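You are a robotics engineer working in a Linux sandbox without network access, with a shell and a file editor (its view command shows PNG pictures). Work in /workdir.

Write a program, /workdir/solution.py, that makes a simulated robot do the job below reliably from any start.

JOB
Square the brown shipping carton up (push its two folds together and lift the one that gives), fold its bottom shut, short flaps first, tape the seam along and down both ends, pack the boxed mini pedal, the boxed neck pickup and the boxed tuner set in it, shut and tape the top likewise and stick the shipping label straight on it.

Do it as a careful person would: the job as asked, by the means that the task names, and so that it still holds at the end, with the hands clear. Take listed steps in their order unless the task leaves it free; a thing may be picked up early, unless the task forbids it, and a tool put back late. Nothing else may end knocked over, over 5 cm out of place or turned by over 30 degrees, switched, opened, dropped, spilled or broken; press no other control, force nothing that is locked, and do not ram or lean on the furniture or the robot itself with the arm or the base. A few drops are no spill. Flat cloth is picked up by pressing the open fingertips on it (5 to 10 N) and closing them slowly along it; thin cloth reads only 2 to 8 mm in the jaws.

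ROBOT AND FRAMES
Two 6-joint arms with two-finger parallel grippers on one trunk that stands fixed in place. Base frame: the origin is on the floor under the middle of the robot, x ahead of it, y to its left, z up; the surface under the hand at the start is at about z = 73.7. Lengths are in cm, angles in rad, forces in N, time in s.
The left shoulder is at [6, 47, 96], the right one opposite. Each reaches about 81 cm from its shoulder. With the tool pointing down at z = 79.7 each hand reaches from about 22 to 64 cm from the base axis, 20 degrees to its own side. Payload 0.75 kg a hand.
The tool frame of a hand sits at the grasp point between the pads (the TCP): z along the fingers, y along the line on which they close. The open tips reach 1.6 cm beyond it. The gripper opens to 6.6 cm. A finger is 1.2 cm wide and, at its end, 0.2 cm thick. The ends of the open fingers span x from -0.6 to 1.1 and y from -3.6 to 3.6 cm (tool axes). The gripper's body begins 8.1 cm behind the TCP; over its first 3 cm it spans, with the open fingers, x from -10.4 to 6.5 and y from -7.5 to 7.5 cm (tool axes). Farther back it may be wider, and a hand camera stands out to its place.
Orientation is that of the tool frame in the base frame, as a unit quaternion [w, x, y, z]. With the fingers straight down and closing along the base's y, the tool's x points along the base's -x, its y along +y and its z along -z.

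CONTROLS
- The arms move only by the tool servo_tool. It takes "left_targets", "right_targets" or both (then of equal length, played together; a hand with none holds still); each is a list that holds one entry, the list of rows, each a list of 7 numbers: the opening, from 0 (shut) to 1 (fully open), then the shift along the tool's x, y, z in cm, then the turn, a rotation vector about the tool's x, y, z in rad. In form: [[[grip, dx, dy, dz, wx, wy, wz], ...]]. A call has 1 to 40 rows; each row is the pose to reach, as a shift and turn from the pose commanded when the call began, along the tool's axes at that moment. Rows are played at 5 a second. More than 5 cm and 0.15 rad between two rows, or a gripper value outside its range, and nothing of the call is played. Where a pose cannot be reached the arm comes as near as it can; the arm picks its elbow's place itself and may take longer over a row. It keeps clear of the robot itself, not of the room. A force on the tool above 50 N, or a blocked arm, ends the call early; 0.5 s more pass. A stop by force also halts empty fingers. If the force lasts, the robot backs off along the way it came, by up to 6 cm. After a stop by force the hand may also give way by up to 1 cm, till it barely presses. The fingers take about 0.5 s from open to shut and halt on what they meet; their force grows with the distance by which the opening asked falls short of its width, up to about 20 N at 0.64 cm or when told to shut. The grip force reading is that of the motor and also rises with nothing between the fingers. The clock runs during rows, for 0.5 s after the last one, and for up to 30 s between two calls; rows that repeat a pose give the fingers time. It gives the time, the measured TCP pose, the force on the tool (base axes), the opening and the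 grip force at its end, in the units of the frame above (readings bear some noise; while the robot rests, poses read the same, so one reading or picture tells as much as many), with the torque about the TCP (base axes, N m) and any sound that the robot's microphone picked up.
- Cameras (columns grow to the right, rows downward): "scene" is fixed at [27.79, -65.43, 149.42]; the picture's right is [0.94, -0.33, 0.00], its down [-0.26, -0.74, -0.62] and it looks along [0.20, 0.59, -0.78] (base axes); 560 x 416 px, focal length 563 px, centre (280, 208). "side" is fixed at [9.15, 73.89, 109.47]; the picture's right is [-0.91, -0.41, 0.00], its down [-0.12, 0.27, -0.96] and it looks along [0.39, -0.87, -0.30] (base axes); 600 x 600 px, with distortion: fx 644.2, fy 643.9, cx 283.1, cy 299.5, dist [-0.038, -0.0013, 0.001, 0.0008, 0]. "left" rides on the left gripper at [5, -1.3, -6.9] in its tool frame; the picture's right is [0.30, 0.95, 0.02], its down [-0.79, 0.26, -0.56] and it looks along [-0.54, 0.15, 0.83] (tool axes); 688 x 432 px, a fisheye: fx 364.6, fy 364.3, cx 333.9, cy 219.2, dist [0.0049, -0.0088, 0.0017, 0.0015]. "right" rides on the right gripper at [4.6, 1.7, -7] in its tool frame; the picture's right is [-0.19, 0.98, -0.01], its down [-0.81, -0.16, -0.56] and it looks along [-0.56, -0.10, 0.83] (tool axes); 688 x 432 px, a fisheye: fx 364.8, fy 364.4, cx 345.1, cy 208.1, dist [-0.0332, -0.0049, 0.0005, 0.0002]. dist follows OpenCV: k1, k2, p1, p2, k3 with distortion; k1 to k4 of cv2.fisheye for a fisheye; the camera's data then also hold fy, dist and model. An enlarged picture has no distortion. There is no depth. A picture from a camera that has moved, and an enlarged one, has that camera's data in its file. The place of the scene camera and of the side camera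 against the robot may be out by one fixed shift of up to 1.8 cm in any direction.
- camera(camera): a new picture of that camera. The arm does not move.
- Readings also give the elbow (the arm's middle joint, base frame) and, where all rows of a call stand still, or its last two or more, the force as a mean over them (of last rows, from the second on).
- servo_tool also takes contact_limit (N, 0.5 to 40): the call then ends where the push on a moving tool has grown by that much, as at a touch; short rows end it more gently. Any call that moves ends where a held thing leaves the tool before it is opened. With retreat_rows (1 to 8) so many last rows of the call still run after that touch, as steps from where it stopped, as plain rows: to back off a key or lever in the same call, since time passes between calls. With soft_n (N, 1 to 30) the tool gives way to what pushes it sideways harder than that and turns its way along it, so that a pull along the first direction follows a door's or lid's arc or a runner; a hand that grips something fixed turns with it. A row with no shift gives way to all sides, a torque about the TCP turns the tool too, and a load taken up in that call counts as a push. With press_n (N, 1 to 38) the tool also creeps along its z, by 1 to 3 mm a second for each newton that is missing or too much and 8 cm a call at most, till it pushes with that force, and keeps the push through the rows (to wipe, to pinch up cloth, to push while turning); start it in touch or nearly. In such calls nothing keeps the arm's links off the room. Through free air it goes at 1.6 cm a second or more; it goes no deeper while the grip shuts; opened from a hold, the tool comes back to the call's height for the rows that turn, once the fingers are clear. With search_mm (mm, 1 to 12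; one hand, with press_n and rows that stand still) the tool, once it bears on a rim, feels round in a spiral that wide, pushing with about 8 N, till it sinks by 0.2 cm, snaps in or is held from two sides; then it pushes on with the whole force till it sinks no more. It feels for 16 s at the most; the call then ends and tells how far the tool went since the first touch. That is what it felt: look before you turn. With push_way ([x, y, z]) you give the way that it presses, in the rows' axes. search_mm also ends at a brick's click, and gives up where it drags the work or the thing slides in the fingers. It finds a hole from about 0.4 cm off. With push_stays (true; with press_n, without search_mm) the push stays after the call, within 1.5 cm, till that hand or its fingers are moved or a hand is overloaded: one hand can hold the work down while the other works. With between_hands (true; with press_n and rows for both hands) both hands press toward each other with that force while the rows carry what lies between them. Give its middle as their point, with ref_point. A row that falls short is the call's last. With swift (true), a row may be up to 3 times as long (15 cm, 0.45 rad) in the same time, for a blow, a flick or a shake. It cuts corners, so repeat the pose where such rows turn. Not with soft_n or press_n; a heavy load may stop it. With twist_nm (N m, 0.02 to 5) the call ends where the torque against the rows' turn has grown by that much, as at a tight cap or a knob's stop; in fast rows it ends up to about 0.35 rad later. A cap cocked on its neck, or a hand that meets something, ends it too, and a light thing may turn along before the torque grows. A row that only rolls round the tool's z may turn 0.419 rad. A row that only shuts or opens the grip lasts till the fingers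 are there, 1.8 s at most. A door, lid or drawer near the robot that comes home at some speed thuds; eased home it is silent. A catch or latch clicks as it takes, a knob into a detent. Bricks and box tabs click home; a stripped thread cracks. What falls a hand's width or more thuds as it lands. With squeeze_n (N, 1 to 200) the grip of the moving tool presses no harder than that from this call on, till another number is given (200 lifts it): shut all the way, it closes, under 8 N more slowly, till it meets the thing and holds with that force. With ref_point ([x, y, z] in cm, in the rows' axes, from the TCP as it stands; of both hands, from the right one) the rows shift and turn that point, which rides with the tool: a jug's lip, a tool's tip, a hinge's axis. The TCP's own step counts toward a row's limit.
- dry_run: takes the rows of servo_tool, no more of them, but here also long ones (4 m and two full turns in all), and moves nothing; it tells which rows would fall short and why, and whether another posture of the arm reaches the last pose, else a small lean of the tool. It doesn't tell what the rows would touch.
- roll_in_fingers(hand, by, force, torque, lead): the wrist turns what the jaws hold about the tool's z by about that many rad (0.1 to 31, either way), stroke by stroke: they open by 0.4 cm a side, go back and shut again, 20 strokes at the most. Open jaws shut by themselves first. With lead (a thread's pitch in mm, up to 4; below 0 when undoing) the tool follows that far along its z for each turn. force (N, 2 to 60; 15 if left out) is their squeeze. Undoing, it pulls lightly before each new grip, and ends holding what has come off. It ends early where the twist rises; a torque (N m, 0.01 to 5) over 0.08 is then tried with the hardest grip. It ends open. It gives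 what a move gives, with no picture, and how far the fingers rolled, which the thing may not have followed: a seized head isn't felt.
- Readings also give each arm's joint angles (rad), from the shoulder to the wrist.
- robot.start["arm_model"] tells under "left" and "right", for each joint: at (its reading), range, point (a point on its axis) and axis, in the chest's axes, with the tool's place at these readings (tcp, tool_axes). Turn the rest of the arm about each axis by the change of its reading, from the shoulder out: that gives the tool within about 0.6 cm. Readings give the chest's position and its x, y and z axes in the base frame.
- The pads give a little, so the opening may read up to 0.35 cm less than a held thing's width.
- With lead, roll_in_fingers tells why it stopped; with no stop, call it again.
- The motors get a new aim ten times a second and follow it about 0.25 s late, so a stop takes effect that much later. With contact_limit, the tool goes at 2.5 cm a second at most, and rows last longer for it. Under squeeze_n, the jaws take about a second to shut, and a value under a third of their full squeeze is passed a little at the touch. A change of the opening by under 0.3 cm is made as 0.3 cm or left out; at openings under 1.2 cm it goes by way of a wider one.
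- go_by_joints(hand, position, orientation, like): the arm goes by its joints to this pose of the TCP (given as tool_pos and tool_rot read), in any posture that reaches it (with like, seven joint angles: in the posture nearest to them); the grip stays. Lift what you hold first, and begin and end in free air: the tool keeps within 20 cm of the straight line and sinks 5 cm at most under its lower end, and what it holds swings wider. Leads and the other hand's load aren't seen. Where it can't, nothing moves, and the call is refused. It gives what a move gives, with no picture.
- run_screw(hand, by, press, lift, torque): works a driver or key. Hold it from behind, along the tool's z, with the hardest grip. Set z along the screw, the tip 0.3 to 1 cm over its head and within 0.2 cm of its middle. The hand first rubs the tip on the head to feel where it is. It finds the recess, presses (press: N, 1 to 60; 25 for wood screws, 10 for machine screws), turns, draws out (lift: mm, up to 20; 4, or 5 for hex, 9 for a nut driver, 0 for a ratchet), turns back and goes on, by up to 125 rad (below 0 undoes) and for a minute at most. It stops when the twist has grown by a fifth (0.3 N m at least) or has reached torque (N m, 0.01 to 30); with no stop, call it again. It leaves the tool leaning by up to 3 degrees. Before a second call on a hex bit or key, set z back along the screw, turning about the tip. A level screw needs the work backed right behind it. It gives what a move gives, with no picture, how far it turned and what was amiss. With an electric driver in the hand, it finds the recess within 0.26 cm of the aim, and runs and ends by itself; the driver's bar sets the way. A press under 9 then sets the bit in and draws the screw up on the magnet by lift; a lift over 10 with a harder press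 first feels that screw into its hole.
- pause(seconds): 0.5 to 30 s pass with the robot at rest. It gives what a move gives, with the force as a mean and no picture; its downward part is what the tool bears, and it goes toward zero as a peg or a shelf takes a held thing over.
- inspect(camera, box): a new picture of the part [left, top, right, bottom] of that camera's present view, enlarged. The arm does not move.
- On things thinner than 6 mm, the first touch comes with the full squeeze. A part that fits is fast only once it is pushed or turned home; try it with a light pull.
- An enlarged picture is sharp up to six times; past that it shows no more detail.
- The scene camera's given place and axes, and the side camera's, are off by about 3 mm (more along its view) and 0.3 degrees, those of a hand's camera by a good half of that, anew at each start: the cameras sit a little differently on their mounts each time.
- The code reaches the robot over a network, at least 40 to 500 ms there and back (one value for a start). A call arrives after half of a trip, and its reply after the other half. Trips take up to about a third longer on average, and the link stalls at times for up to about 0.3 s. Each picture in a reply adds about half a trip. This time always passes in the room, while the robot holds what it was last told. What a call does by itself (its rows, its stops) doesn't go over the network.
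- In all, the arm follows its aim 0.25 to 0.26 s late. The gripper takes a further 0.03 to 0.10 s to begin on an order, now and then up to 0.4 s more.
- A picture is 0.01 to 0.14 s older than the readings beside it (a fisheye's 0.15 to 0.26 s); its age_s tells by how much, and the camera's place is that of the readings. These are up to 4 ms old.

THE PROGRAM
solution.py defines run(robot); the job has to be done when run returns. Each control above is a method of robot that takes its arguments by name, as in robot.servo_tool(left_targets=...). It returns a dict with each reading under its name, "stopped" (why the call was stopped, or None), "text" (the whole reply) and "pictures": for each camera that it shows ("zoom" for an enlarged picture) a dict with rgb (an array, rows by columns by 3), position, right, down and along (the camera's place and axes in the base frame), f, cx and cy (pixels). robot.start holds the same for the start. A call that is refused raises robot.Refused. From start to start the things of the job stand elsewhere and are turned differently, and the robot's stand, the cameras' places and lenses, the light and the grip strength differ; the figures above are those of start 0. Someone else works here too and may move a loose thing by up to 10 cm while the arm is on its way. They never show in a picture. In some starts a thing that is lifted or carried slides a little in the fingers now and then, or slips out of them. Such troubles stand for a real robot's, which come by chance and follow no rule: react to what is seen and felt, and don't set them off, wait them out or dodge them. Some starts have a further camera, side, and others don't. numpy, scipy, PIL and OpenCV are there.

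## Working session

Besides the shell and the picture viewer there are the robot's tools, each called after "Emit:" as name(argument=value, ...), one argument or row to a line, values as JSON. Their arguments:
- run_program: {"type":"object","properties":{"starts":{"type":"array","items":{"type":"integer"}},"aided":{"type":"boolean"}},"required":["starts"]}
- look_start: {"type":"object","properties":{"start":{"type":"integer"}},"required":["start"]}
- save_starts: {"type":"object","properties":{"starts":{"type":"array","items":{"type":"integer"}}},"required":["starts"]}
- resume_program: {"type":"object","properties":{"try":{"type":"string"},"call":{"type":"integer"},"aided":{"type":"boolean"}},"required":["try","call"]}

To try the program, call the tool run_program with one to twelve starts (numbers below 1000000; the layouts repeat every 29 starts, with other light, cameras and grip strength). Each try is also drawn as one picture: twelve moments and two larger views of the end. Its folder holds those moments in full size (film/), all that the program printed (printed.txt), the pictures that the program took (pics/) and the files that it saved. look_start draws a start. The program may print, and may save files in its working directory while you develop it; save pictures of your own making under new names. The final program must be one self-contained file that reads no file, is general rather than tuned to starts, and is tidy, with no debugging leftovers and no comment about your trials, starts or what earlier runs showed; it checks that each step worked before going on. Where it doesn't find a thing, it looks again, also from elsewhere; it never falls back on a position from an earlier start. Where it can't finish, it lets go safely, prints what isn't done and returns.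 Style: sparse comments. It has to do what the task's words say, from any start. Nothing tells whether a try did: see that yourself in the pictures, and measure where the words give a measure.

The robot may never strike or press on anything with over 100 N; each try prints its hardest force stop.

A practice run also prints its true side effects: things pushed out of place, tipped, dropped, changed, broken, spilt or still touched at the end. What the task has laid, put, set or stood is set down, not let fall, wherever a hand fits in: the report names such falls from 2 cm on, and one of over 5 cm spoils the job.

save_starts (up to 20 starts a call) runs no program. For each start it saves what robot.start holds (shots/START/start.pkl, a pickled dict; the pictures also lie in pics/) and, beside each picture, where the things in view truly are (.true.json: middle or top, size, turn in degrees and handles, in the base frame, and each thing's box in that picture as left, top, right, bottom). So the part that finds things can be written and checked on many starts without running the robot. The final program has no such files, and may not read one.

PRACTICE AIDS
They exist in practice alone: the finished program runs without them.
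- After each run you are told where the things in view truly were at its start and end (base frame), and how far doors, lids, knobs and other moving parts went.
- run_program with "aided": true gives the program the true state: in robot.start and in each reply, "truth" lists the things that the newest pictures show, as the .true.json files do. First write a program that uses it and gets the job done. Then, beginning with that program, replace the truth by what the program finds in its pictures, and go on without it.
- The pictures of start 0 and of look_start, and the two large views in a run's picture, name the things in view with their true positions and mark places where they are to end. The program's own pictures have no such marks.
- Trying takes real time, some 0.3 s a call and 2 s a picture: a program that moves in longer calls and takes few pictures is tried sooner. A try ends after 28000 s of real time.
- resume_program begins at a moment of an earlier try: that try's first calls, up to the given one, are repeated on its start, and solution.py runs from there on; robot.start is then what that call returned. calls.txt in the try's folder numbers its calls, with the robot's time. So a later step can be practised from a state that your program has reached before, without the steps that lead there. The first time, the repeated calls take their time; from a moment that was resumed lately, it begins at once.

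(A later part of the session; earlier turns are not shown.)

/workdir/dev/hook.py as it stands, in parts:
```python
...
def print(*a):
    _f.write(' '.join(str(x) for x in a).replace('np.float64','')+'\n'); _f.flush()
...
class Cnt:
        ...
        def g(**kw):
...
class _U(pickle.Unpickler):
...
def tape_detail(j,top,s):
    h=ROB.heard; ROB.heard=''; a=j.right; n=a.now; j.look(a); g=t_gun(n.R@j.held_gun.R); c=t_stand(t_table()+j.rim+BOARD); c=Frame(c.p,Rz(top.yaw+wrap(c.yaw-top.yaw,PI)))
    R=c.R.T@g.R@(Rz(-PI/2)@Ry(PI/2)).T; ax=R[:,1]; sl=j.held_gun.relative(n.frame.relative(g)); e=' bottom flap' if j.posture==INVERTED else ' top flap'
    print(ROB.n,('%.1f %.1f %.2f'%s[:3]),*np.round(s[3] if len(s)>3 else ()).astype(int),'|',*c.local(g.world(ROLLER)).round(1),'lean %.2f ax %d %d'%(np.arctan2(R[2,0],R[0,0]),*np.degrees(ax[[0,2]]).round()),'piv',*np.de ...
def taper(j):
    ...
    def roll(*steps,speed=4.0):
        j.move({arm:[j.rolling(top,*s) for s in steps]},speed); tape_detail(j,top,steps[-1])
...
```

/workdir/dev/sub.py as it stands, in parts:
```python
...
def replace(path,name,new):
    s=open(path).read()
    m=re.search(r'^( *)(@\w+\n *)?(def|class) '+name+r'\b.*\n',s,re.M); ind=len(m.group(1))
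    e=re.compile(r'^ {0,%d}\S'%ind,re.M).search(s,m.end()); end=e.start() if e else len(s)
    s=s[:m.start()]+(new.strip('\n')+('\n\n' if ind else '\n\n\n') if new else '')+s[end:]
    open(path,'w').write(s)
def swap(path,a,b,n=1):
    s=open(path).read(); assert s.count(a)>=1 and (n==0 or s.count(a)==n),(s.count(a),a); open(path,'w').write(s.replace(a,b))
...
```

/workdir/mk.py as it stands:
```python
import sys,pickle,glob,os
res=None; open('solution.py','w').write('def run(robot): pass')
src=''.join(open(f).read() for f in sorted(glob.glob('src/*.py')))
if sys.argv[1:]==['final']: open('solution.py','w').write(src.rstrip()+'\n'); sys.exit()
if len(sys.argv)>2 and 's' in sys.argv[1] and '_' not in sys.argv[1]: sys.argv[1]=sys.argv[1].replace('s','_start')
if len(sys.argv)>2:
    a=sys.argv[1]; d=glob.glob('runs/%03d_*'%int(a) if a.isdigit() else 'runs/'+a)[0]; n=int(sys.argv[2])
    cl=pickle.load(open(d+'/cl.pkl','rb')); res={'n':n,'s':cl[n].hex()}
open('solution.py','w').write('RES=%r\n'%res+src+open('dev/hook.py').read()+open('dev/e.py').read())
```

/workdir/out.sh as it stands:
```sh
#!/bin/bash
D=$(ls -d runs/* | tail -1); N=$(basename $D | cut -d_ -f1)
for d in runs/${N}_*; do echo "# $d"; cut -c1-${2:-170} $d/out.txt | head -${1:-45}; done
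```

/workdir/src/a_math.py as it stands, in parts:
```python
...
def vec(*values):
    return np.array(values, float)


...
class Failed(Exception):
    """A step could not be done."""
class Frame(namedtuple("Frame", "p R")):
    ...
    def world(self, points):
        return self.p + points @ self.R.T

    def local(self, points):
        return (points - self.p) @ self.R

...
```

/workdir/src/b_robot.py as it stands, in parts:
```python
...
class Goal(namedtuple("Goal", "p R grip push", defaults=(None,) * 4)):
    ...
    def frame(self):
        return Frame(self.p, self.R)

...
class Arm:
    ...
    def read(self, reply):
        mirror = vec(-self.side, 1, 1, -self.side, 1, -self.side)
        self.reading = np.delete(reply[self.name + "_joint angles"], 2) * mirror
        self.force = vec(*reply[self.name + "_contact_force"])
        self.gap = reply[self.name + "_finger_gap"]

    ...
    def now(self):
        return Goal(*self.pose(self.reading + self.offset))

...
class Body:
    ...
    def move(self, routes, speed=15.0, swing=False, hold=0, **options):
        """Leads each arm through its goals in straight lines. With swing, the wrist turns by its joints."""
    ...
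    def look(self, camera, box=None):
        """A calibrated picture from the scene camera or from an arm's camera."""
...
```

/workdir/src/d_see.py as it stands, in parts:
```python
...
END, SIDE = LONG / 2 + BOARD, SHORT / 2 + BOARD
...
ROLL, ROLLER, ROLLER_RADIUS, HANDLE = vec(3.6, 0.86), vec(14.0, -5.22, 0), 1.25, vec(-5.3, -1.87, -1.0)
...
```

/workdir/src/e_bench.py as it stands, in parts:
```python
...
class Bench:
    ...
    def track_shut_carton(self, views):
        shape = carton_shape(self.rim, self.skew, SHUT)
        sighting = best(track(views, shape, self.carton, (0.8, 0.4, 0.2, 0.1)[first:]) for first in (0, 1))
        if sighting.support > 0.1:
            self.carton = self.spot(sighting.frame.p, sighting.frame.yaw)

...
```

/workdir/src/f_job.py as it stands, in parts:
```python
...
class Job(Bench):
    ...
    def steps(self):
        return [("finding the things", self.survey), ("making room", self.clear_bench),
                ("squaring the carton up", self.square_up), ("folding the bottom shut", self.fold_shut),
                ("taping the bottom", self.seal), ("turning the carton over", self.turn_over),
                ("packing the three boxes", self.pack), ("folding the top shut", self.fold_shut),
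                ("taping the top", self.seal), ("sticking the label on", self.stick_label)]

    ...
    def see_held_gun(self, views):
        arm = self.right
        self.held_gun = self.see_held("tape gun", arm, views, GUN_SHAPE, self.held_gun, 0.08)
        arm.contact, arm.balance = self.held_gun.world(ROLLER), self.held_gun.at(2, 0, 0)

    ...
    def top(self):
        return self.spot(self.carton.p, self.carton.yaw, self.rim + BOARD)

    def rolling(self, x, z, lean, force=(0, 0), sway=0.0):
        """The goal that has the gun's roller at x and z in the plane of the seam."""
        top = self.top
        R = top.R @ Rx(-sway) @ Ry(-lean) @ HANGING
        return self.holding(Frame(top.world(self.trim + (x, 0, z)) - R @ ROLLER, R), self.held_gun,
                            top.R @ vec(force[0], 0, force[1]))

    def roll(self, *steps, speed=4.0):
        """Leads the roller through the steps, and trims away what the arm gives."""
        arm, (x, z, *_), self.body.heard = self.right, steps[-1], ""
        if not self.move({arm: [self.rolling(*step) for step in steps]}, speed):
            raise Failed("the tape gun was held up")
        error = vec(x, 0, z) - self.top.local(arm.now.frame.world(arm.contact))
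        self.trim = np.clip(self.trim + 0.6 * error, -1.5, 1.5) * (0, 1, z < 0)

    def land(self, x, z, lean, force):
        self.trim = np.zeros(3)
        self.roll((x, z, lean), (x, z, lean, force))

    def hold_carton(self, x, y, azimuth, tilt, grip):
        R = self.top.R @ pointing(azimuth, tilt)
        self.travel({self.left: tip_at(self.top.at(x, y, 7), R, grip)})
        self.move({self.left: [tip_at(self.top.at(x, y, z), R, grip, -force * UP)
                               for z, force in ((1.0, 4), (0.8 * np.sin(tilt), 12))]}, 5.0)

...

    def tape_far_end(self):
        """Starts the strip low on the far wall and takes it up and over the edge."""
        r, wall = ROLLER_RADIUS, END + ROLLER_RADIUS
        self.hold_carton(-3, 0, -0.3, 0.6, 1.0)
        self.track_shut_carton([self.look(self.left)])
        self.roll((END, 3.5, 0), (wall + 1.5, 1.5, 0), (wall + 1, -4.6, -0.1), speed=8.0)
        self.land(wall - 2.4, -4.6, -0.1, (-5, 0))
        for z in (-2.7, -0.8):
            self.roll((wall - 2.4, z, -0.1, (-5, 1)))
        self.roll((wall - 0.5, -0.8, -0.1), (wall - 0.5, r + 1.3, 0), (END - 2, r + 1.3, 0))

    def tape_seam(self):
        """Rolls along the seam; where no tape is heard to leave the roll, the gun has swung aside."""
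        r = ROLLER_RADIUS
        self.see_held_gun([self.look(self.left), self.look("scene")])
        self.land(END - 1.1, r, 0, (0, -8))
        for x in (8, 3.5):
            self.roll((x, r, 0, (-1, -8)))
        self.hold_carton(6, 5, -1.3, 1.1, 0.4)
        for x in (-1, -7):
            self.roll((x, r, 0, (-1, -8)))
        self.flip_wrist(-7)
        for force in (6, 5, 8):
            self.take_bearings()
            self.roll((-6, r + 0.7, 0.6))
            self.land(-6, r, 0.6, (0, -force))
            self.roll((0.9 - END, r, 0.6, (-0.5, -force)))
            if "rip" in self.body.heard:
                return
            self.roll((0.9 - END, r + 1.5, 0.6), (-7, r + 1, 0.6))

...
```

```bash
cd /workdir && ./out.sh 40 130; echo; grep -vE '^( see| confirm| held|   roller| track)' runs/114*/out.txt | cut -c1-130 | head -90
```

```text
# runs/115_start19
 see gun 449 [0.41, 0.27] [-0.  0. -0.] 0.3
 confirm [0.32] [0.  0.3 0.1] -1.5
 held [0.39] [-0.1 -0.  -0.7] [-0.01 -0.04 -0.02]
   roller err [0.16 0.06 0.02] piv 0.51 pad -3.2
 see unmoved True 0.48 0.47
 track [0.45] [0. 0.]
467 14.6 -4.6 -0.10 | 14.1 0.5 -4.6 lean -0.13 ax 4 9 piv 3 0 -1 c 0.0 0.0 
469 11.2 -4.6 -0.10 -5 0 | 13.4 0.4 -6.0 lean -0.03 ax 3 9 piv 2 0 2 c 0.0 0.0 r
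471 11.2 -2.7 -0.10 -5 1 | 13.3 0.4 -3.6 lean -0.01 ax 1 9 piv 0 0 3 c 0.0 0.0 rS
473 11.2 -0.8 -0.10 -5 1 | 13.2 0.2 -1.5 lean -0.01 ax -2 9 piv -2 0 3 c 0.0 0.0 r
475 10.4 2.5 0.00 | 11.0 -0.4 2.0 lean 0.03 ax -4 8 piv -5 -1 1 c 0.0 0.0 
 held [0.24] [-0.1  0.5  0.3] [ 0.02 -0.02 -0.07]
   roller err [ 0.36  0.56 -0.11] piv 0.49 pad -3.0
479 11.3 1.2 0.00 0 -8 | 10.6 0.3 1.1 lean -0.05 ax 2 10 piv 1 1 -2 c 0.0 0.0 r
481 8.0 1.2 0.00 -1 -8 | 7.0 -0.4 0.9 lean -0.03 ax -4 9 piv -5 0 -2 c 0.0 0.0 r
483 3.5 1.2 0.00 -1 -8 | 2.5 0.4 1.1 lean -0.05 ax 1 10 piv 1 1 -2 c 0.0 0.0 r
488 -1.0 1.2 0.00 -1 -8 | -2.3 0.3 1.0 lean -0.06 ax 1 10 piv 0 1 -2 c 0.0 0.0 rr
490 -7.0 1.2 0.00 -1 -8 | -8.4 -0.1 1.0 lean -0.06 ax 1 9 piv 0 0 -3 c 0.0 0.0 rr
492 -7.0 1.9 0.01 0 0 | -7.6 0.9 1.7 lean -0.03 ax 3 5 piv 3 1 -3 c 0.0 0.0 
495 -7.0 1.9 0.60 | -8.2 0.3 1.5 lean 0.55 ax -4 9 piv 2 0 -2 c 0.0 0.0 
 held [0.38] [-0.  -0.4 -0.2] [0.   0.01 0.03]
   roller err [ 0.18 -0.03  0.14] piv 0.51 pad -3.1
 track [0.27] [-0.  0.]
504 -6.0 1.9 0.60 | -6.6 -0.1 1.5 lean 0.57 ax -5 7 piv -1 -1 -1 c -0.0 0.0 
506 -6.0 1.2 0.60 0 -6 | -6.1 0.1 0.8 lean 0.59 ax -4 7 piv 0 -1 -1 c -0.0 0.0 r
508 -11.5 1.2 0.60 0 -6 | -11.7 0.2 0.8 lean 0.58 ax -5 7 piv 0 0 -1 c -0.0 0.0 r
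510 -14.3 -0.6 1.10 | -14.5 0.2 -1.0 lean 1.08 ax -8 4 piv -1 0 -1 c -0.0 0.0 
512 -12.1 -0.6 1.10 4 0 | -14.0 0.2 -3.0 lean 0.98 ax -7 4 piv 0 -1 -6 c -0.0 0.0 r
514 -13.1 -0.6 1.10 | -14.5 -0.0 -2.4 lean 0.99 ax -6 4 piv 1 -1 -6 c -0.0 0.0 
 held [0.39] [-0.2 -0.5  0.1] [ 0.05 -0.03  0.08]
   roller err [ 0.1  -0.05  0.44] piv 0.48 pad -3.0
 track [0.24] [ 0.  -0.1]
523 -14.1 -0.5 1.10 | -14.6 0.7 -0.1 lean 1.06 ax -8 6 piv 1 1 -1 c 0.0 -0.1 
525 -12.6 -0.5 1.10 4 0 | -14.0 0.6 -1.0 lean 1.07 ax -10 6 piv 1 0 -1 c 0.0 -0.1 r
527 -12.6 -2.2 1.10 4 -1 | -13.9 -1.2 -3.4 lean 1.01 ax 1 9 piv 8 -6 -3 c 0.0 -0.1 r
529 -12.6 -4.3 1.10 4 -1 | -13.9 -1.3 -5.5 lean 1.02 ax 1 9 piv 8 -6 -2 c 0.0 -0.1 r
531 -13.1 -4.2 0.90 6 0 | -14.0 -1.3 -5.6 lean 0.81 ax 3 8 piv 8 -6 -4 c 0.0 -0.1 
533 -13.1 -4.2 0.80 6 0 | -13.9 -1.5 -5.2 lean 0.73 ax 3 7 piv 8 -6 -3 c 0.0 -0.1 S
535 -15.6 4.0 0.80 | -17.0 -1.0 3.4 lean 0.71 ax 4 8 piv 9 -6 -3 c 0.0 -0.1 
 tape

 crease False [(1.5), (9.0)]
  ! 410 ['left hand out of reach, approached as far as the arm can: row 18 (row 18: joint 2 at its end (1 is at the shoulder); sho
 crease True [(2.7), (2.8)]
== mark folding the top shut 429 t 904.1
449 14.6 -4.6 -0.10 | 14.7 0.6 -4.6 lean -0.11 ax 2 9 piv 2 0 -1 c -0.1 -0.0 
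451 11.2 -4.6 -0.10 -5 0 | 13.3 0.5 -6.0 lean 0.01 ax 0 9 piv 0 0 6 c -0.1 -0.0 r
453 11.2 -2.7 -0.10 -5 1 | 13.3 0.5 -3.7 lean 0.01 ax 0 9 piv 0 0 6 c -0.1 -0.0 rS
455 11.2 -0.8 -0.10 -5 1 | 13.3 0.6 -1.8 lean 0.01 ax 0 9 piv 1 0 6 c -0.1 -0.0 r
457 10.4 2.5 0.00 | 12.4 0.2 1.8 lean 0.09 ax -3 9 piv -3 0 5 c -0.1 -0.0 
461 11.3 1.2 0.00 0 -8 | 13.5 -0.5 -1.1 lean 0.07 ax 2 8 piv 3 0 3 c -0.1 -0.0 
463 8.0 1.2 0.00 -1 -8 | 13.2 -1.0 -1.7 lean 0.15 ax 0 7 piv 1 0 4 c -0.1 -0.0 
465 3.5 1.2 0.00 -1 -8 | 13.2 -1.0 -1.6 lean 0.32 ax -3 5 piv -2 -1 11 c -0.1 -0.0 
470 -1.0 1.2 0.00 -1 -8 | 13.2 -0.0 -1.9 lean 0.26 ax -3 7 piv -1 1 8 c -6.3 0.3 
472 -7.0 1.2 0.00 -1 -8 | 13.4 -1.4 -2.1 lean 0.27 ax -7 6 piv -2 0 11 c -12.8 2.6 
474 -7.0 1.9 -0.10 0 0 | 11.6 -0.2 0.7 lean 0.08 ax 0 12 piv 2 1 8 c -12.9 2.9 
477 -7.0 1.9 0.60 | 6.5 -0.4 1.3 lean 0.60 ax -8 12 piv 2 3 2 c -12.9 2.9 
486 -6.0 1.9 0.60 | 6.6 -4.2 1.3 lean 0.54 ax -5 3 piv -2 -5 -4 c -13.2 3.2 
488 -6.0 1.2 0.60 0 -6 | 6.7 -4.3 1.1 lean 0.57 ax -7 3 piv -1 -5 -3 c -13.2 3.2 
490 -11.5 1.2 0.60 0 -6 | 1.8 -4.5 1.2 lean 0.57 ax -6 3 piv -2 -4 -3 c -13.2 3.2 S
492 -7.0 2.2 0.60 | 5.5 -4.4 1.6 lean 0.54 ax -6 4 piv -1 -4 -3 c -13.2 3.2 
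501 -6.0 1.9 0.60 | 7.0 -3.5 2.0 lean 0.58 ax -6 7 piv -1 -1 -1 c -13.3 3.4 
503 -6.0 1.2 0.60 0 -5 | 7.2 -3.2 1.2 lean 0.60 ax -6 7 piv 0 -1 0 c -13.3 3.4 
505 -11.5 1.2 0.60 0 -5 | 2.1 -3.6 1.3 lean 0.60 ax -6 6 piv -2 -1 0 c -13.3 3.4 
507 -7.0 2.2 0.60 | 6.0 -3.6 1.7 lean 0.59 ax -6 6 piv -1 -1 -1 c -13.3 3.4 
516 -6.0 1.9 0.60 | 6.9 -4.4 1.6 lean 0.58 ax -2 7 piv 0 -1 -1 c -13.7 4.0 
518 -6.0 1.2 0.60 0 -8 | 7.2 -4.0 1.4 lean 0.62 ax -4 7 piv -1 0 -1 c -13.7 4.0 
520 -11.5 1.2 0.60 0 -8 | 3.2 -4.0 1.3 lean 0.63 ax -3 7 piv -2 0 0 c -13.7 4.0 
522 -7.0 2.2 0.60 | 5.9 -4.3 2.0 lean 0.59 ax -3 7 piv -1 0 0 c -13.7 4.0 
524 -14.3 -0.6 1.10 | 0.4 -2.1 3.4 lean 1.24 ax -9 4 piv -1 3 2 c -13.7 4.0 
526 -12.1 -0.6 1.10 4 0 | 2.8 1.5 1.7 lean 1.19 ax -17 14 piv 4 16 3 c -13.7 4.0 
528 -13.1 -0.6 1.10 | 1.4 1.6 1.4 lean 1.20 ax -17 13 piv 4 16 3 c -13.7 4.0 
537 -14.1 -0.5 1.10 | 0.4 -0.3 2.4 lean 1.18 ax -11 8 piv 3 4 -1 c -13.8 4.1 
539 -12.6 -0.5 1.10 4 0 | 2.6 -1.0 2.7 lean 1.16 ax -9 7 piv 2 4 -1 c -13.8 4.1 
541 -12.6 -2.2 1.10 4 -1 | 2.9 -0.6 2.7 lean 1.26 ax -12 4 piv 1 3 0 c -13.8 4.1 
543 -12.6 -4.3 1.10 4 -1 | 2.6 1.9 0.6 lean 1.27 ax -17 6 piv 1 10 2 c -13.8 4.0 
545 -13.1 -0.6 1.10 | 1.0 0.7 1.7 lean 1.18 ax -15 9 piv 1 10 2 c -13.8 4.0 
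554 -14.1 -0.5 1.10 | 0.8 -2.2 3.3 lean 1.21 ax -10 4 piv 1 0 0 c -13.8 4.0 
556 -12.6 -0.5 1.10 6 0 | 3.1 -2.2 2.8 lean 1.15 ax -6 4 piv 0 0 -1 c -13.8 4.0 
558 -12.6 -2.2 1.10 6 -1 | 3.3 -1.7 3.0 lean 1.23 ax -9 3 piv 1 0 -1 c -13.8 4.0 
560 -12.6 -4.3 1.10 6 -1 | 3.0 1.9 0.6 lean 1.23 ax -16 8 piv 3 9 0 c -13.8 4.0 
562 -13.1 -0.6 1.10 | 0.8 1.1 1.2 lean 1.12 ax -14 12 piv 4 10 -1 c -13.8 4.0 
571 -14.1 -0.5 1.10 | 0.6 -1.8 3.0 lean 1.15 ax -8 7 piv 2 0 -1 c -13.8 4.0 
573 -12.6 -0.5 1.10 6 0 | 2.4 -1.6 2.6 lean 1.13 ax -5 7 piv 2 -1 -1 c -13.8 4.0 
575 -12.6 -2.2 1.10 6 -1 | 2.8 2.5 0.8 lean 1.13 ax -12 15 piv 5 11 -1 c -13.8 4.0 
577 -12.6 -4.3 1.10 6 -1 | 3.9 2.4 1.1 lean 1.22 ax -14 16 piv 6 15 7 c -13.8 4.0 
579 -13.1 -4.2 0.90 6 0 | 5.5 3.1 0.8 lean 1.11 ax -16 12 piv -1 15 10 c -13.8 4.0 
581 -13.1 -4.2 0.80 6 0 | 6.1 3.7 0.9 lean 1.01 ax -15 15 piv -1 16 10 c -13.8 4.0 
583 -13.1 -4.2 0.70 6 0 | 5.3 4.1 0.9 lean 0.90 ax -15 17 piv -1 16 9 c -13.8 4.0 
585 -13.1 -4.2 0.60 6 0 | 4.5 5.3 1.1 lean 0.78 ax -15 20 piv -1 19 8 c -13.8 4.0 
587 -15.6 4.0 0.80 | -0.9 5.0 7.4 lean 0.93 ax -18 17 piv -1 19 7 c -13.8 4.0 
 tape
  ! 591 ['heard: thud']
  STOP 591 16 (right hand): the force on the tool passed its limit at 50 N (the r
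 taped False [0.12] []
Setback: the tape gun was not found
   at 635 [0.14, 0.11] l lag=[0.1 0.1 0. ] F=[ 8. -5.  5.] r lag=[-0.1  0.1 -0.2] F=[-11. -10.  -4.] [6.59, 6.59]
Setback: the tape gun was not found
   at 658 [0.15, 0.11] l lag=[-0.   0.1 -0. ] F=[ 0. -1. -5.] r lag=[-0.1  0.2 -0.1] F=[-10.  -9.  -4.] [6.59, 6.59]
Setback: the tape gun was not found
   at 681 [0.15, 0.1] l lag=[-0. -0. -0.] F=[-8.  2. -9.] r lag=[ 0.1  0.1 -0.1] F=[-11.  -9.  -4.] [6.59, 6.59]
Setback: the tape gun was not found
   at 704 [0.15, 0.1] l lag=[-0.  -0.   0.1] F=[ -8.   2. -10.] r lag=[ 0.   0.1 -0.2] F=[-11.  -8.  -3.] [6.59, 6.59]
Setback: the tape gun was not found
   at 705 [] l lag=[-0.1  0.1  0.3] F=[ -8.   2. -11.] r lag=[ 0.1 -0.1 -0.1] F=[-12.  -9.  -6.] [6.59, 6.59]
 taped False [0.08] []
Setback: the tape gun was not found
   at 734 [0.14, 0.1] l lag=[-0.   0.  -0.2] F=[ 9. -5.  5.] r lag=[ 0.1  0.1 -0.4] F=[-11. -10.  -4.] [6.59, 6.59]
  self.withdraw()
    ~~~~~~~~~~~~~^^
  File "solution.py", line 1998, in withdraw
    def withdraw(j): record(j,'fail',LAST[-4:]); print('   at',ROB.n,sup(3),ef(j.body),[a.gap for a in j.arms]); FAILS.append(1); 
                                                                                                                                  
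AssertionError
```

```bash
cd /workdir; grep -h '^ tape ' runs/107*/out.txt runs/101*/out.txt | cut -c1-170; grep -nE 'held|roller err' runs/114*/out.txt | head -6; cat src/d_see.py | sed -n 120,290p
```

```text
 tape 0.2 -0.4r -0.0r 0.1r 0.2 0.0r 0.2r 0.0r -0.1r -0.0r 0.1 0.0 0.2 -0.0r -0.1 -0.1r -0.1 0.2 -0.1r -0.1r 0.0 -0.1S 0.0
 tape 0.1 0.2 0.0r 0.1 -0.2 -0.2 0.2r 0.2r -0.0r -0.1r 0.0 -0.0 0.1r -0.0r -0.1 -0.1r -0.0 0.1 -0.1r 0.1 -0.1r -0.0 -0.0S 0.0
 tape 0.1 0.1rS 0.2rS 0.1r -0.1 -0.1r 0.1r 0.1r 0.1r -0.2r 0.1 -0.0 0.1r -0.6S 0.3 0.2 0.0 0.0r -0.2 -0.2rS -0.2S 0.5
 tape 0.0 -0.1r 0.1 -0.0r 0.0 0.0r 0.1r -0.1r -0.2r 0.0r 0.3 0.2 0.2r 0.0r -0.2 -0.0 -0.1 0.1r -0.0r 0.0r 0.1 -0.1S 0.0
 tape -0.0 -0.0r 0.0r 0.0r -0.0 -0.1r -0.1r 0.1r -0.1r -0.1r 0.2 0.2 0.1r -0.3r 0.1 0.2 0.1 0.1r 0.0 -0.1 -0.2S 0.3
 tape -0.0 -0.3r 0.1r -0.1r 0.3 -0.3 0.1r 0.1r -0.3r 0.1r 0.3 0.1 0.1r -0.5 0.4 0.0 0.0 0.1r -0.1 0.1 -0.3S 0.2
 tape 0.1 -0.3r -0.0r 0.1r 0.2 -0.3r 0.2r 0.2r -0.3r -0.2r 0.3 0.3 -0.1S -0.3 0.3 -0.0 0.2 0.1r -0.0 0.2 -0.3S 0.1
 tape 0.1 -0.2r -0.3r -0.0r 0.3 -0.2r 0.2r -0.1r 0.0r -0.0r 0.3 -0.2 0.0r -0.0r -0.1 -0.1r 0.1 0.1r 0.0 0.0r -0.2 -0.1S 0.0
 tape -0.1 -0.3rS -0.0rS 0.0r 0.2 -0.2r 0.1r -0.1r 0.1r 0.0r 0.2 -0.0 -0.0 0.0r -0.1 -0.1r -0.1 -0.1r 0.1r -0.1r -0.4rS 0.1
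 tape 0.1 -0.2r -0.3r 0.1r 0.1 0.0r 0.2r -0.1r 0.1r 0.2r -0.1 -0.1 0.1r 0.0r -0.2 0.0 0.0 0.1r 0.0r -0.1r -0.1 -0.0S 0.1
 tape 0.1 -0.0r -0.1r 0.0r 0.1 0.0r 0.2r -0.1r 0.0r -0.1r -0.0 0.1 0.1 -0.2r 0.1 0.1r -0.1 -0.1r 0.1r -0.1 -0.2r -0.1rS 0.2rS
 tape -0.0 -0.1r -0.1r -0.0r 0.1 -0.1r 0.1r 0.2r -0.1r -0.0r 0.1 0.1 0.2r 0.2r -0.3 -0.0 -0.0 0.1r -0.1r -0.0r 0.0 0.0 0.0S 0.1
 tape -0.0 -0.4r 0.0r 0.1r 0.3 -0.1r 0.1r -0.0r -0.1r -0.2r 0.3 0.2 0.0 -0.0r 0.1 -0.1r -0.1 -0.2r -0.2r 0.1rS -0.2S 0.3
 tape 0.1 -0.1r -0.2r 0.0r 0.3 -0.0r 0.1r 0.1r -0.1r 0.0r 0.2 -0.1 -0.0r -0.0r -0.1 0.1r 0.0 -0.0r -0.0 0.0r -0.1 -0.1S 0.1
 tape 0.0 -0.1r 0.1r 0.0r -0.1 -0.1r 0.1r -0.0r 0.0r 0.0r 0.1 -0.2 0.0 -0.1r 0.0 0.1 -0.1 0.1r -0.2 -0.1rS -0.2S 0.3
 tape 0.1/0.2 0.0/-0.1r -0.0/-0.2r 0.0/0.2r 0.1/1.2 0.2/0.6r 0.0/-0.1r 0.1/-0.1r -0.1r 0.0r 0.1 -0.1 0.2r 0.0/0.2r -0.1/0.1 -0.1/0.2r 0.1/0.5 0.2/-0.4 -0.2/-0.7r -0.0/-0.
 tape 0.1/0.3 -0.3/-0.3 0.0/0.1r 0.1/0.4r 0.2/1.3 0.2/0.5r 0.0/-0.0r 0.0/-0.4r 0.0r -0.2r 0.1 0.1 0.2r 0.0/0.5r -0.2/0.2 0.1/0.4r 0.0/0.8 0.1/0.8 0.1/0.8r -0.1/0.5r -0.2/
 tape 0.1/0.4 0.3/-0.1r 0.0/-0.0r 0.1/0.3r -0.3/0.9 -0.1/-0.0r -0.1/-0.4r -0.0/-0.5r -0.1r -0.2r 0.3 0.2 0.2r 0.1/0.4r -0.1/0.3 -0.2/0.3r -0.2/0.0 0.0/-0.9r -0.1/-1.1 -0.
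 tape 0.0/-0.0 0.1/-0.8r -0.1/-0.6r -0.1/-1.2r 0.2/-0.2 -0.1/-0.8r 0.2/-0.4r -0.0/-0.6r -0.1r 0.0r 0.1 -0.0 0.0r -0.0/-0.5r 0.0/-0.4 0.0/-0.7 0.0/0.1 0.0/-0.5r -0.2/-0.6 
 tape 0.1/-0.0 -0.1/-0.2r -0.1/-0.2r -0.1/-0.1r 0.3/0.0 -0.1/-0.0r 0.3/0.5r -0.1/-0.3r 0.0r -0.1r 0.0 0.1 0.0r 0.0/-0.3r 0.1/-0.2 0.0/-0.2r 0.0/-0.1 0.2/0.2r -0.1/-0.0 0.
 tape 0.2/0.3 -0.4/-0.3r -0.1/-0.3r 0.0/-0.0r 0.5/0.2 -0.2/0.1r 0.1/0.1r 0.2/0.0r 0.0r -0.2r 0.2 -0.0 0.0 -0.0/-0.2r 0.2/0.1 0.1/-0.0r -0.1/-0.0 0.3/0.1 0.1/0.1r 0.1/0.0r
 tape -0.1/-0.1 0.1/-0.2r 0.1/0.1r 0.0/0.2r 0.0/1.0 -0.2/-0.7r 0.3/-0.4r 0.0/-0.7r 0.1r -0.1r -0.0 -0.2 0.2r -0.3/-0.7r -0.0/-0.5 -0.0/-0.6r -0.0/0.2 0.0/0.2 -0.2/-0.1r -
 tape 0.1/0.0 -0.4/-0.8r 0.0/-0.2r 0.1/-0.0r 0.1/0.3 0.1/-0.2r 0.0/-0.1r -0.2/-0.7r 0.1r 0.0r 0.1 -0.0 0.1 -0.0/-0.2r -0.1/-0.4 0.1/-0.5 -0.1/-0.4 -0.1/-0.1r -0.1/-0.4 0.
 tape -0.0/0.0 -0.4/-0.4r -0.1/0.2r -0.0/0.0r 0.3/0.5 0.1/0.5r -0.1/-0.3r -0.1/-0.2r -0.1r 0.0r 0.1 0.0 0.2r -0.0/-0.8r -0.0/-0.8 -0.0/-0.8r -0.2/0.2 0.1/0.4r 0.1/0.4r 0.
 tape 0.1/0.6 -0.2/0.2r -0.1/0.6r 0.1/0.7r 0.2/1.2 -0.1/0.2r 0.1/0.6r -0.1/0.2r 0.1r -0.0r -0.0 0.0 0.2r -0.1/-0.1r 0.1/0.2 -0.2/-0.4r 0.1/1.1 0.1/1.1r -0.1/0.9 -0.0/0.9r
 tape 0.0/0.3 0.2/0.3r 0.0/0.5r -0.0/0.1r -0.2/2.2 -0.4/0.1r 0.1/0.4r 0.1/0.4r 0.0r -0.0r 0.2 -0.0 0.1 -0.1/0.1r 0.0/0.4 -0.0/-0.0r 0.0/0.9 -0.1/0.5 -0.0/0.7r -0.0/0.8r -
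9: held [0.39] [-0.1  0.3  0.1] [ 0.08  0.05 -0.03]
10:   roller err [0.14 0.02 0.3 ] piv 0.60 pad -2.8
18: held [0.23] [0.5 0.5 0.1] [ 0.01  0.   -0.06]
19:   roller err [-0.57 -0.82 -0.07] piv 0.60 pad -2.7
27: held [0.38] [-0.8 -0.2  0.5] [-0.07  0.06 -0.01]
28:   roller err [0.24 0.2  0.14] piv 0.66 pad -2.9
    stride = np.clip(0.25 * blur // norm(ahead - points), 1, 10)
    used = np.flatnonzero(np.arange(len(points)) // len(shape.lines) % stride == stride // 2)
    for view in views:
        seen = used[view.shows(points[used]) & ~shape.hides(points[used], view.p)]
        if len(seen):
            along = 10 * stride[seen, None] * (view.project(ahead[seen]) - view.project(points[seen]))
            octave = int(np.clip(np.log2(blur * view.focal[0] / norm(points[seen] - view.p).mean()), 0, 4))
            terms.append((view, seen, octave, np.arctan2(along[:, 1], along[:, 0]) % PI * 12 / PI, norm(along)))
    total = 100 * (60 + sum(term[-1].sum() for term in terms))

    def score(moved):
        gathered = np.zeros(moved.shape[:-2])
        for view, seen, octave, direction, length in terms:
            pixels = view.project(moved[..., seen, :]) / 2**octave
            where = np.broadcast_arrays(pixels[..., 1], pixels[..., 0], direction)
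            gathered = gathered + map_coordinates(view.edges(octave), where, float, order=1) @ length
        return gathered / total

    return score


def support(views, shape, blur=0.2):
    return matcher(views, shape, blur)(shape.points())


def evidence(views, shape):
    """The support of a shape, which counts for less if no picture shows most of it."""
    return support(views, shape) * min(1, max(view.shows(shape.points()).mean() for view in views) / 0.6)


def refine(views, model, start, spread, blurs=(0.8, 0.4, 0.2, 0.1)):
    """Moves the model's values, each of which may be out by about its spread, till its edges fit best."""
    x, spread = np.zeros(len(start)), vec(*spread)
    for blur in blurs:
        score = matcher(views, model(start + x * spread), blur)
        x = blur * minimize(lambda u: 0.003 * blur**2 * u @ u - score(model(start + blur * u * spread).points()),
                            x / blur, method="L-BFGS-B", bounds=[(u - 2.5, u + 2.5) for u in x / blur],
                            options={"eps": 0.03, "maxiter": 12, "maxls": 5, "ftol": 1e-4}).x
    return start + x * spread


def locate(views, model, starts, spread, reach, rate=evidence):
    """Slides the model by its first two values from each start; gives the best fit and its support."""
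    def square(steps):
        return level_grid(steps, steps, 0.0).reshape(-1, 3)[:, :2]

    half = reach / np.ceil(reach / 6.5)
    shifts, slides, found = square(np.arange(-half, half + 0.4, 0.8)), np.eye(len(spread))[:2], []
    for start in [s + tile @ slides for tile in square(np.arange(half - reach, reach, 2 * half)) for s in starts]:
        shape = model(start)
        ways = np.array([model(start + slide).lines[0, 0] - shape.lines[0, 0] for slide in slides])
        scores = matcher(views, shape, 0.9)(shape.points() + (shifts @ ways)[:, None])
        found.append((scores.max(), start + shifts[scores.argmax()] @ slides))
    found.sort(key=lambda entry: -entry[0])
    fits = [refine(views, model, values, spread) for _, values in found[:3] + [(0, starts[len(starts) // 2])]]
    return max(((values, rate(views, model(values))) for values in fits), key=lambda fit: fit[1])


def patches(views, z):
    """Where, at a height, most of the one-colour pictures show that colour."""
    grid = level_grid(np.arange(16, 82, 0.5), np.arange(-70, 62, 0.5), z)
    samples = [view.sample(grid, view.rgb[..., 0]) for view in views]
    votes = sum((image > 150) & shown for image, shown in samples) / (1.0 + sum(shown for _, shown in samples))
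    votes = cv2.GaussianBlur(votes, (0, 0), 4) - cv2.GaussianBlur(votes, (0, 0), 12)
    places = []
    while len(places) < 4 and votes.max() > 0.08:
        places.append(grid[np.unravel_index(votes.argmax(), votes.shape)])
        votes[norm(grid - places[-1]) < 8] = 0
    return places


Sighting = namedtuple("Sighting", "support frame details", defaults=(0.0, None, None))


def best(sightings):
    return max(sightings, key=lambda sighting: sighting.support, default=Sighting())


def level(values):
    return Frame(values[:3], Rz(values[3]))


def find(views, shape, near, reach, turn, slack=0.3, hints=()):
    """A rigid, level shape within a reach and a turn of a frame; slack is how far its height may be out."""
    def model(values):
        return shape.placed(level(values))

    step = 1.1 / norm(shape.lines[..., :2]).mean()
    starts = [np.r_[near.p, near.yaw + angle] for angle in np.arange(-turn, turn + step, step)]
    values, hinted = locate([*views, *hints], model, starts, (1, 1, slack, step), reach)
    values = refine(views, model, values, (1, 1, slack, step), (0.2, 0.1))
    return Sighting(min(evidence(views, model(values)), 1.3 * hinted), level(values))


def track(views, shape, frame, blurs=(0.4, 0.2, 0.1)):
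    """A rigid, level shape that is still about where it was."""
    frame = level(refine(views, lambda values: shape.placed(level(values)), np.r_[frame.p, frame.yaw],
                         (0.7, 0.7, 0.3, 0.06), blurs))
    return Sighting(support(views, shape.placed(frame)), frame)


def find_tinted(views, shape, tint, z, reach, turn, slack):
    hints = [view.only(tint) for view in views]
    return best(find(views, shape, Frame(p, np.eye(3)), reach, turn, slack, hints) for p in patches(hints, z))


def find_box(views, name, table, slack=0.3):
    """A box on its broad or on its narrow side; the details are its size as it lies."""
    found = [find_tinted(views, box_shape(size), BOX_TINTS[name], table + size[2] / 2, 3.2, PI / 2, slack)
             ._replace(details=size) for size in (BOXES[name], BOXES[name][[0, 2, 1]])]
    return found[int(found[1].support > 1.3 * found[0].support)]


def find_gun(views, table, slack=0.3):
    return find_tinted(views, GUN_SHAPE, "red", table + 3, 6.4, PI, slack)


def find_held(views, shape, tool, held, play):
    """A thing between the pads, where it can slide and pivot; gives its frame in the tool's axes."""
    def shifted(values):
        return Frame(values[[0, 2, 1]], rot(values[3:])).then(held)

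    values, fit = locate(views, lambda values: shape.placed(tool.then(shifted(values))),
                         [vec(0, 0, 0, 0, pitch, 0) for pitch in np.arange(-0.42, 0.43, 0.07)],
                         (1, 1, 8 * play, play, 0.1, play), 2.4, support)
    return Sighting(fit, shifted(values))


def find_carton(views, posture, flaps, near, reach):
    """The erected carton in one posture; the details are that, its skew and the angles of its flaps."""
    def model(values, lines=slice(None)):
        shape = posture.shape(level(np.insert(values, 2, near.p[2])), values[3], np.r_[values[4:], flaps][:4])
        return shape._replace(lines=shape.lines[lines])

    spread = (1, 1, 0.08, 0.08)
    starts = [vec(*near.p[:2], near.yaw + angle, 0) for angle in np.arange(-1.5, 1.6, 0.1)]
    values = locate(views, model, starts, spread, reach)[0]
    values = np.r_[refine(views, lambda v: model(v, slice(16)), values, spread, (0.4, 0.2)), flaps]
    if min(flaps) < 90:
        for k in (1, 3, 0, 2):
            tried = [np.r_[values[:4 + k], angle, values[5 + k:]] for angle in np.arange(-40, 120, 2.5)]
            values = max(tried, key=lambda v: support(views, model(v, slice(17 + 4 * k, 20 + 4 * k)), 0.3)
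                         - abs(v[4 + k] - flaps[k]) / 1000)
        values = refine(views, model, values, spread + (7,) * 4, (0.2, 0.1))
    return Sighting(evidence(views, model(values)), level(np.insert(values, 2, near.p[2])), (posture, values[3], values[4:]))


def tape_leg(view, edge):
    """How far the tape, which is more orange than the card, reaches down an end wall from the middle of its edge."""
    grid = level_grid(np.arange(-1, -7, -0.1), np.arange(-5, 5.05, 0.1), 0.0)[..., ::-1]
    warmth = np.log(view.sample(edge.world(grid))[0] + 8.0) @ (1, 0, -1)
    across = abs(grid[0, :, 1])
    covered = warmth[:, across < 1.3].mean(1) - warmth[:, across > 3.4].mean(1) > 0.1
    return 1 + 0.1 * np.argmin(np.r_[covered, False])


def clutter(views, table):
    """Points on the left where the pictures do not show bare bench."""
    grid = level_grid(np.arange(16, 66, 0.125), np.arange(6, 60, 0.125), table + 0.2)
    samples = [view.sample(grid, np.log(view.balanced() + 0.03)) for view in views]
    usual = np.median(np.concatenate([image[shown & (grid[..., 0] > 32)] for image, shown in samples]), 0)
    votes = 0
    for image, shown in samples:
        change = cv2.blur(image, (3, 3)) - usual
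        light = change.mean(2)
        thin = cv2.morphologyEx(light, cv2.MORPH_BLACKHAT, np.ones((11, 11)))
        odd = (change.std(2) > 0.13) | (light < -0.7) | (thin > 0.25)
        votes = votes + shown * (cv2.dilate(np.uint8(odd), np.ones((5, 5))) - 0.55)
    return grid[::4, ::4][votes[::4, ::4] >= 0]
```

```bash
cd /workdir && grep -H 'taped' runs/107*/out.txt runs/101*/out.txt runs/115*/out.txt | cut -c1-120; sed -n 1,119p src/d_see.py; ls shots/0/pics; grep -l leaflet shots/*/pics/*.true.json | head -3
```

```text
runs/107_start1/out.txt: taped True [0.6] [(4.2), (6.2)]
runs/107_start1/out.txt: taped True [0.51] [(7.0), (7.0)]
runs/107_start19/out.txt: taped True [0.56] [(6.0), (6.3)]
runs/107_start19/out.txt: taped False [0.65] [(7.0), (2.3), (7.0), (2.4), (7.0), (2.3)]
runs/107_start19/out.txt: taped False [0.63] [(7.0), (2.4), (7.0), (2.5), (7.0), (2.3)]
runs/107_start19/out.txt: taped False [0.63] [(7.0), (2.4), (7.0), (2.5), (7.0), (2.3)]
runs/107_start19/out.txt:    self.achieve(run_strip, self.taped)
runs/107_start2/out.txt: taped True [0.64] [(5.1), (6.0)]
runs/107_start2/out.txt: taped True [0.61] [(7.0), (7.0)]
runs/107_start4/out.txt: taped True [0.65] [(5.9), (6.1)]
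runs/107_start4/out.txt: taped True [0.66] [(7.0), (7.0)]
runs/107_start5/out.txt: taped True [0.64] [(5.7), (6.0)]
runs/107_start5/out.txt: taped True [0.64] [(7.0), (7.0)]
runs/107_start6/out.txt: taped True [0.53] [(5.5), (6.2)]
runs/107_start6/out.txt: taped True [0.6] [(7.0), (7.0)]
runs/101_start0/out.txt: taped False [0.59] [(1.0), (4.2)]
runs/101_start0/out.txt: taped True [0.58] [(4.0), (6.0)]
runs/101_start1/out.txt: taped True [0.62] [(6.1), (6.2)]
runs/101_start17/out.txt: taped True [0.62] [(5.8), (6.0)]
runs/101_start17/out.txt: taped True [0.65] [(7.0), (7.0)]
runs/101_start4/out.txt: taped True [0.61] [(5.9), (6.0)]
runs/101_start4/out.txt: taped True [0.65] [(7.0), (7.0)]
runs/101_start6/out.txt: taped True [0.56] [(5.5), (6.1)]
runs/101_start6/out.txt: taped True [0.59] [(7.0), (7.0)]
runs/115_start19/out.txt: taped True [0.64] [(7.0), (7.0)]
# ---------------------------------------------------------------- shapes and how they are found

LONG, SHORT, WALL, FLAP, BOARD = 24.0, 17.0, 10.1, 8.55, 0.36
END, SIDE = LONG / 2 + BOARD, SHORT / 2 + BOARD
BOXES = {"mini pedal": vec(10.8, 5.5, 4.2), "neck pickup": vec(10.0, 5.2, 3.6), "tuner set": vec(11.2, 5.0, 3.8)}
BOX_TINTS = {"mini pedal": "orange", "neck pickup": "blue", "tuner set": "green"}
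LABEL, FEEDER = vec(11.4, 7.6, 0), vec(10.6, 12, 7.5)
ROLL, ROLLER, ROLLER_RADIUS, HANDLE = vec(3.6, 0.86), vec(14.0, -5.22, 0), 1.25, vec(-5.3, -1.87, -1.0)


class Shape(namedtuple("Shape", "lines panels")):
    """Edges, each with its two ends, and the parallelograms that can hide them, each with its four corners."""

    def placed(self, frame):
        return Shape(frame.world(self.lines), frame.world(self.panels))

    def points(self, slide=0.0):
        shares = (np.arange(10) + 0.5 + slide)[:, None, None] / 10
        return (self.lines[:, 0] + shares * (self.lines[:, 1] - self.lines[:, 0])).reshape(-1, 3)

    def hides(self, points, eye):
        corner, a, b = self.panels[:, 0], self.panels[:, 1] - self.panels[:, 0], self.panels[:, 3] - self.panels[:, 0]
        axes = np.linalg.inv(np.stack([a, b, np.cross(a, b)], 1))
        start, end = (eye - corner)[:, None] @ axes, (points + 0.4 * unit(eye - points) - corner[:, None]) @ axes
        share = start[..., 2:] / (start[..., 2:] - end[..., 2:] + 1e-12)
        crossing = np.concatenate([(start + share * (end - start))[..., :2], share], -1)
        return ((crossing > 0) & (crossing < 1)).all(-1).any(0)


def ring(corners):
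    return np.stack([corners, np.roll(corners, -1, -2)], -2).reshape(-1, 2, 3)


def bare(lines):
    return Shape(np.array(lines, float), np.zeros((0, 4, 3)))


def panelled(*panels):
    return Shape(ring(np.array(panels, float)), np.array(panels, float))


def rectangle(x0, x1, y0, y1, z=0.0):
    return np.array([(x1, y0, z), (x1, y1, z), (x0, y1, z), (x0, y0, z)], float)


def circle(x, y, z, radius, sides=14):
    return np.array([vec(x, y, z) + Rz(a) @ X * radius * (1 + 3.3 / sides**2) for a in np.arange(sides) * 2 * PI / sides])


def sides(foot, height):
    return [(a, b, b + height * UP, a + height * UP) for a, b in ring(foot)]


def block(foot, height):
    return panelled(foot, foot + height * UP, *sides(foot, height))


def joined(*shapes):
    return Shape(*map(np.concatenate, zip(*shapes)))


def box_shape(size):
    return block(rectangle(-0.5, 0.5, -0.5, 0.5, -0.5) * size, size[2])


def carton_shape(rim, skew, flaps):
    """Walls up to the rim, and flaps folded in by so many degrees: the far, the left, the near and the right one."""
    foot = rectangle(0.08 - END, END - 0.08, 0.08 - SIDE, SIDE - 0.08)
    foot = foot * (1, np.cos(skew), 0) + np.outer(foot[:, 1], X) * np.sin(skew)
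    walls, leaves = [], []
    for (a, b), hinge, angle in zip(ring(foot), (rim - BOARD, rim) * 2, rad(flaps)):
        c, d, along = b + hinge * UP, a + hinge * UP, unit(b - a)
        flap = FLAP * np.cos(angle) * UP + (FLAP + BOARD / 2) * np.sin(angle) * vec(-along[1], along[0], 0)
        walls.append((a, b, c, d))
        leaves.append((d + 0.3 * along, c - 0.3 * along, c - 0.3 * along + flap, d + 0.3 * along + flap))
    return panelled(*walls, *leaves)


def gun_shape():
    plate = np.c_[[(-4, -3.4), (-4, 2.35), (6.6, 2.35), (14.2, -4.5), (13.6, -5.35)], [-2.95] * 5]
    strip = sides(vec((8.3, 3.45, -2.4), (12.85, -5.5, -2.4)), 4.8)[0]
    rims = [circle(*ROLL, z, radius) for z in (-2.4, 2.4) for radius in (5.42, 3.7)]
    lines = [ring(corners) for corners in rims + [plate, circle(*ROLLER[:2], 2.55, ROLLER_RADIUS, 6)]]
    panels = ([(a, b, c, a + c - b) for a, b, c in (plate[:3], plate[2:])] + [rectangle(-2, 9, -4, 0, -2.95)]
              + sides(circle(*ROLL, -2.4, 5.1), 4.8) + [circle(*ROLL, z, 5, 12)[k::3] for k in range(3) for z in (-2.4, 2.4)])
    return joined(Shape(np.concatenate(lines), np.array(panels)), panelled(strip),
                  block(rectangle(-15.25, -2.4, -2.8, -0.95, -1.8), 3.15))


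def drooping_label():
    left, right = (vec(*[(x, y, -0.02 * max(x + 4.5, 0)**2) for x in np.linspace(-5.7, 5.7, 4)]) for y in (3.8, -3.8))
    return bare(ring(np.r_[left, right[::-1]]))


class Posture(namedtuple("Posture", "rim shift turn")):
    """How the erected carton rests on the bench."""

    def shape(self, frame, skew, flaps):
        return carton_shape(self.rim, skew, flaps).placed(frame.then(Frame(vec(*self.shift), rot(self.turn))))


LYING = Posture(FLAP + WALL, (-FLAP - WALL / 2, 0, SIDE), (2 * PI / 27**0.5,) * 3)
INVERTED = Posture(FLAP + WALL, (0, 0, 0), (0, 0, 0))
ON_END = Posture(WALL + 0.24, (0, 0, END), (0, PI / 2, 0))
UPRIGHT = Posture(WALL + 0.24, (0, 0, 0), (0, 0, 0))
OPEN, HALF_SHUT, FOLDED, SHUT = (0, 0, 0, 0), (90, 0, 90, 0), (90, 49, 90, 49), (90, 90, 90, 90)

GUN_SHAPE = gun_shape()
FLAT_SHAPE = panelled(*[[(13.6, -5.1, 1.3), (13.6, y, z), (-13.6, y, z), (-13.6, -5.1, 1.3)]
                        for y, z in ((-29.15, 1.15), (12.15, 0.55))])
EDGE_SHAPE = bare([[(0, y, 0), (0, y + 20, 0)] for y in range(-50, 50, 20)])
TAPE_SHAPE = bare(ring(rectangle(-END, END, -2.4, 2.4))[1::2])
LABEL_SHAPE = panelled(rectangle(-0.5, 0.5, -0.5, 0.5) * LABEL)
FEEDER_SHAPE = joined(LABEL_SHAPE, block(rectangle(-2.1, 8.5, -6, 6, -0.1), -FEEDER[2]))


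def matcher(views, shape, blur):
    """A function that tells how well the shape's points, moved a little, lie on edges in the pictures."""
    points, ahead, terms = shape.points(), shape.points(0.1), []
000_left.json
000_left.png
000_left.true.json
000_right.json
000_right.png
000_right.true.json
000_scene.json
000_scene.png
000_scene.true.json
000_side.json
000_side.png
000_side.true.json
```

```bash
cd /workdir && cat dev/sub.py && python3 - <<'E'
exec(open('dev/sub.py').read())
replace(J,'roll','''    def roll(self, *steps, speed=4.0):
        """Leads the roller through the steps and trims away what the arm gives; tells where the roller seems to be."""
        arm, (x, z, *_), self.body.heard = self.right, steps[-1], ""
        if not self.move({arm: [self.rolling(*step) for step in steps]}, speed):
            raise Failed("the tape gun was held up")
        place = self.top.local(arm.now.frame.world(arm.contact))
        self.trim = np.clip(self.trim + 0.6 * ((x, 0, z) - place), -1.5, 1.5) * (0, 1, z < 0)
        return place
''')
replace(J,'land','''    def land(self, x, z, lean, force):
        self.trim = np.zeros(3)
        return self.roll((x, z, lean), (x, z, lean, force))
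''')
replace(J,'tape_far_end','''    def tape_far_end(self):
        """Starts the strip low on the far wall, where the gun twists in the fingers, and takes it over the edge."""
        r, wall = ROLLER_RADIUS, END + ROLLER_RADIUS
        self.hold_carton(-3, 0, -0.3, 0.6, 1.0)
        self.track_shut_carton([self.look(self.left)])
        self.roll((END, 3.5, 0), (wall + 1.5, 1.5, 0), (wall + 1, -5.3, -0.1), speed=8.0)
        self.roll((wall - 0.3, -5.3, -0.1), (wall - 2.4, -3.7, -0.1, (-5, 0)))
        for z in (-2.5, -0.8):
            twist = wall - self.roll((wall - 2.4, z, -0.1, (-5, 1)))[0]
        print('twist', twist)
        self.roll((wall - 0.5, -0.8, -0.1), (wall - 0.5, r + 1.3, 0))
        for x in END - 0.5 - twist - vec(0, 1.2, 2.4):
            self.roll((x, r + 1.3, 0))
            if self.land(x, r, 0, (0, -8))[2] > r - 1.2:
                return
            self.roll((x + 1, r, 0), (x + 1, r + 1.3, 0))
        raise Failed("the tape gun's roller missed the top")
''')
swap(J,'''        self.see_held_gun([self.look(self.left), self.look("scene")])
        self.land(END - 1.1, r, 0, (0, -8))
''','')
swap(H,"'|',*c.local(g.world(ROLLER)).round(1),","'|',*top.local(n.frame.world(a.contact)).round(1),'|',*c.local(g.world(ROLLER)).round(1),")
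E
cat > dev/e.py <<'E'
tape_report=tape_detail
def stop(*a): raise SystemError
Job.flip_wrist=stop
run=go
E
python3 mk.py 107s19 447
```

```text
import re,sys
def replace(path,name,new):
    s=open(path).read()
    m=re.search(r'^( *)(@\w+\n *)?(def|class) '+name+r'\b.*\n',s,re.M); ind=len(m.group(1))
    e=re.compile(r'^ {0,%d}\S'%ind,re.M).search(s,m.end()); end=e.start() if e else len(s)
    s=s[:m.start()]+(new.strip('\n')+('\n\n' if ind else '\n\n\n') if new else '')+s[end:]
    open(path,'w').write(s)
def swap(path,a,b,n=1):
    s=open(path).read(); assert s.count(a)>=1 and (n==0 or s.count(a)==n),(s.count(a),a); open(path,'w').write(s.replace(a,b))
J='src/f_job.py'; B='src/b_robot.py'; C='src/c_view.py'; D='src/d_see.py'; H='dev/hook.py'; A='src/a_math.py'
N='src/e_bench.py'
```

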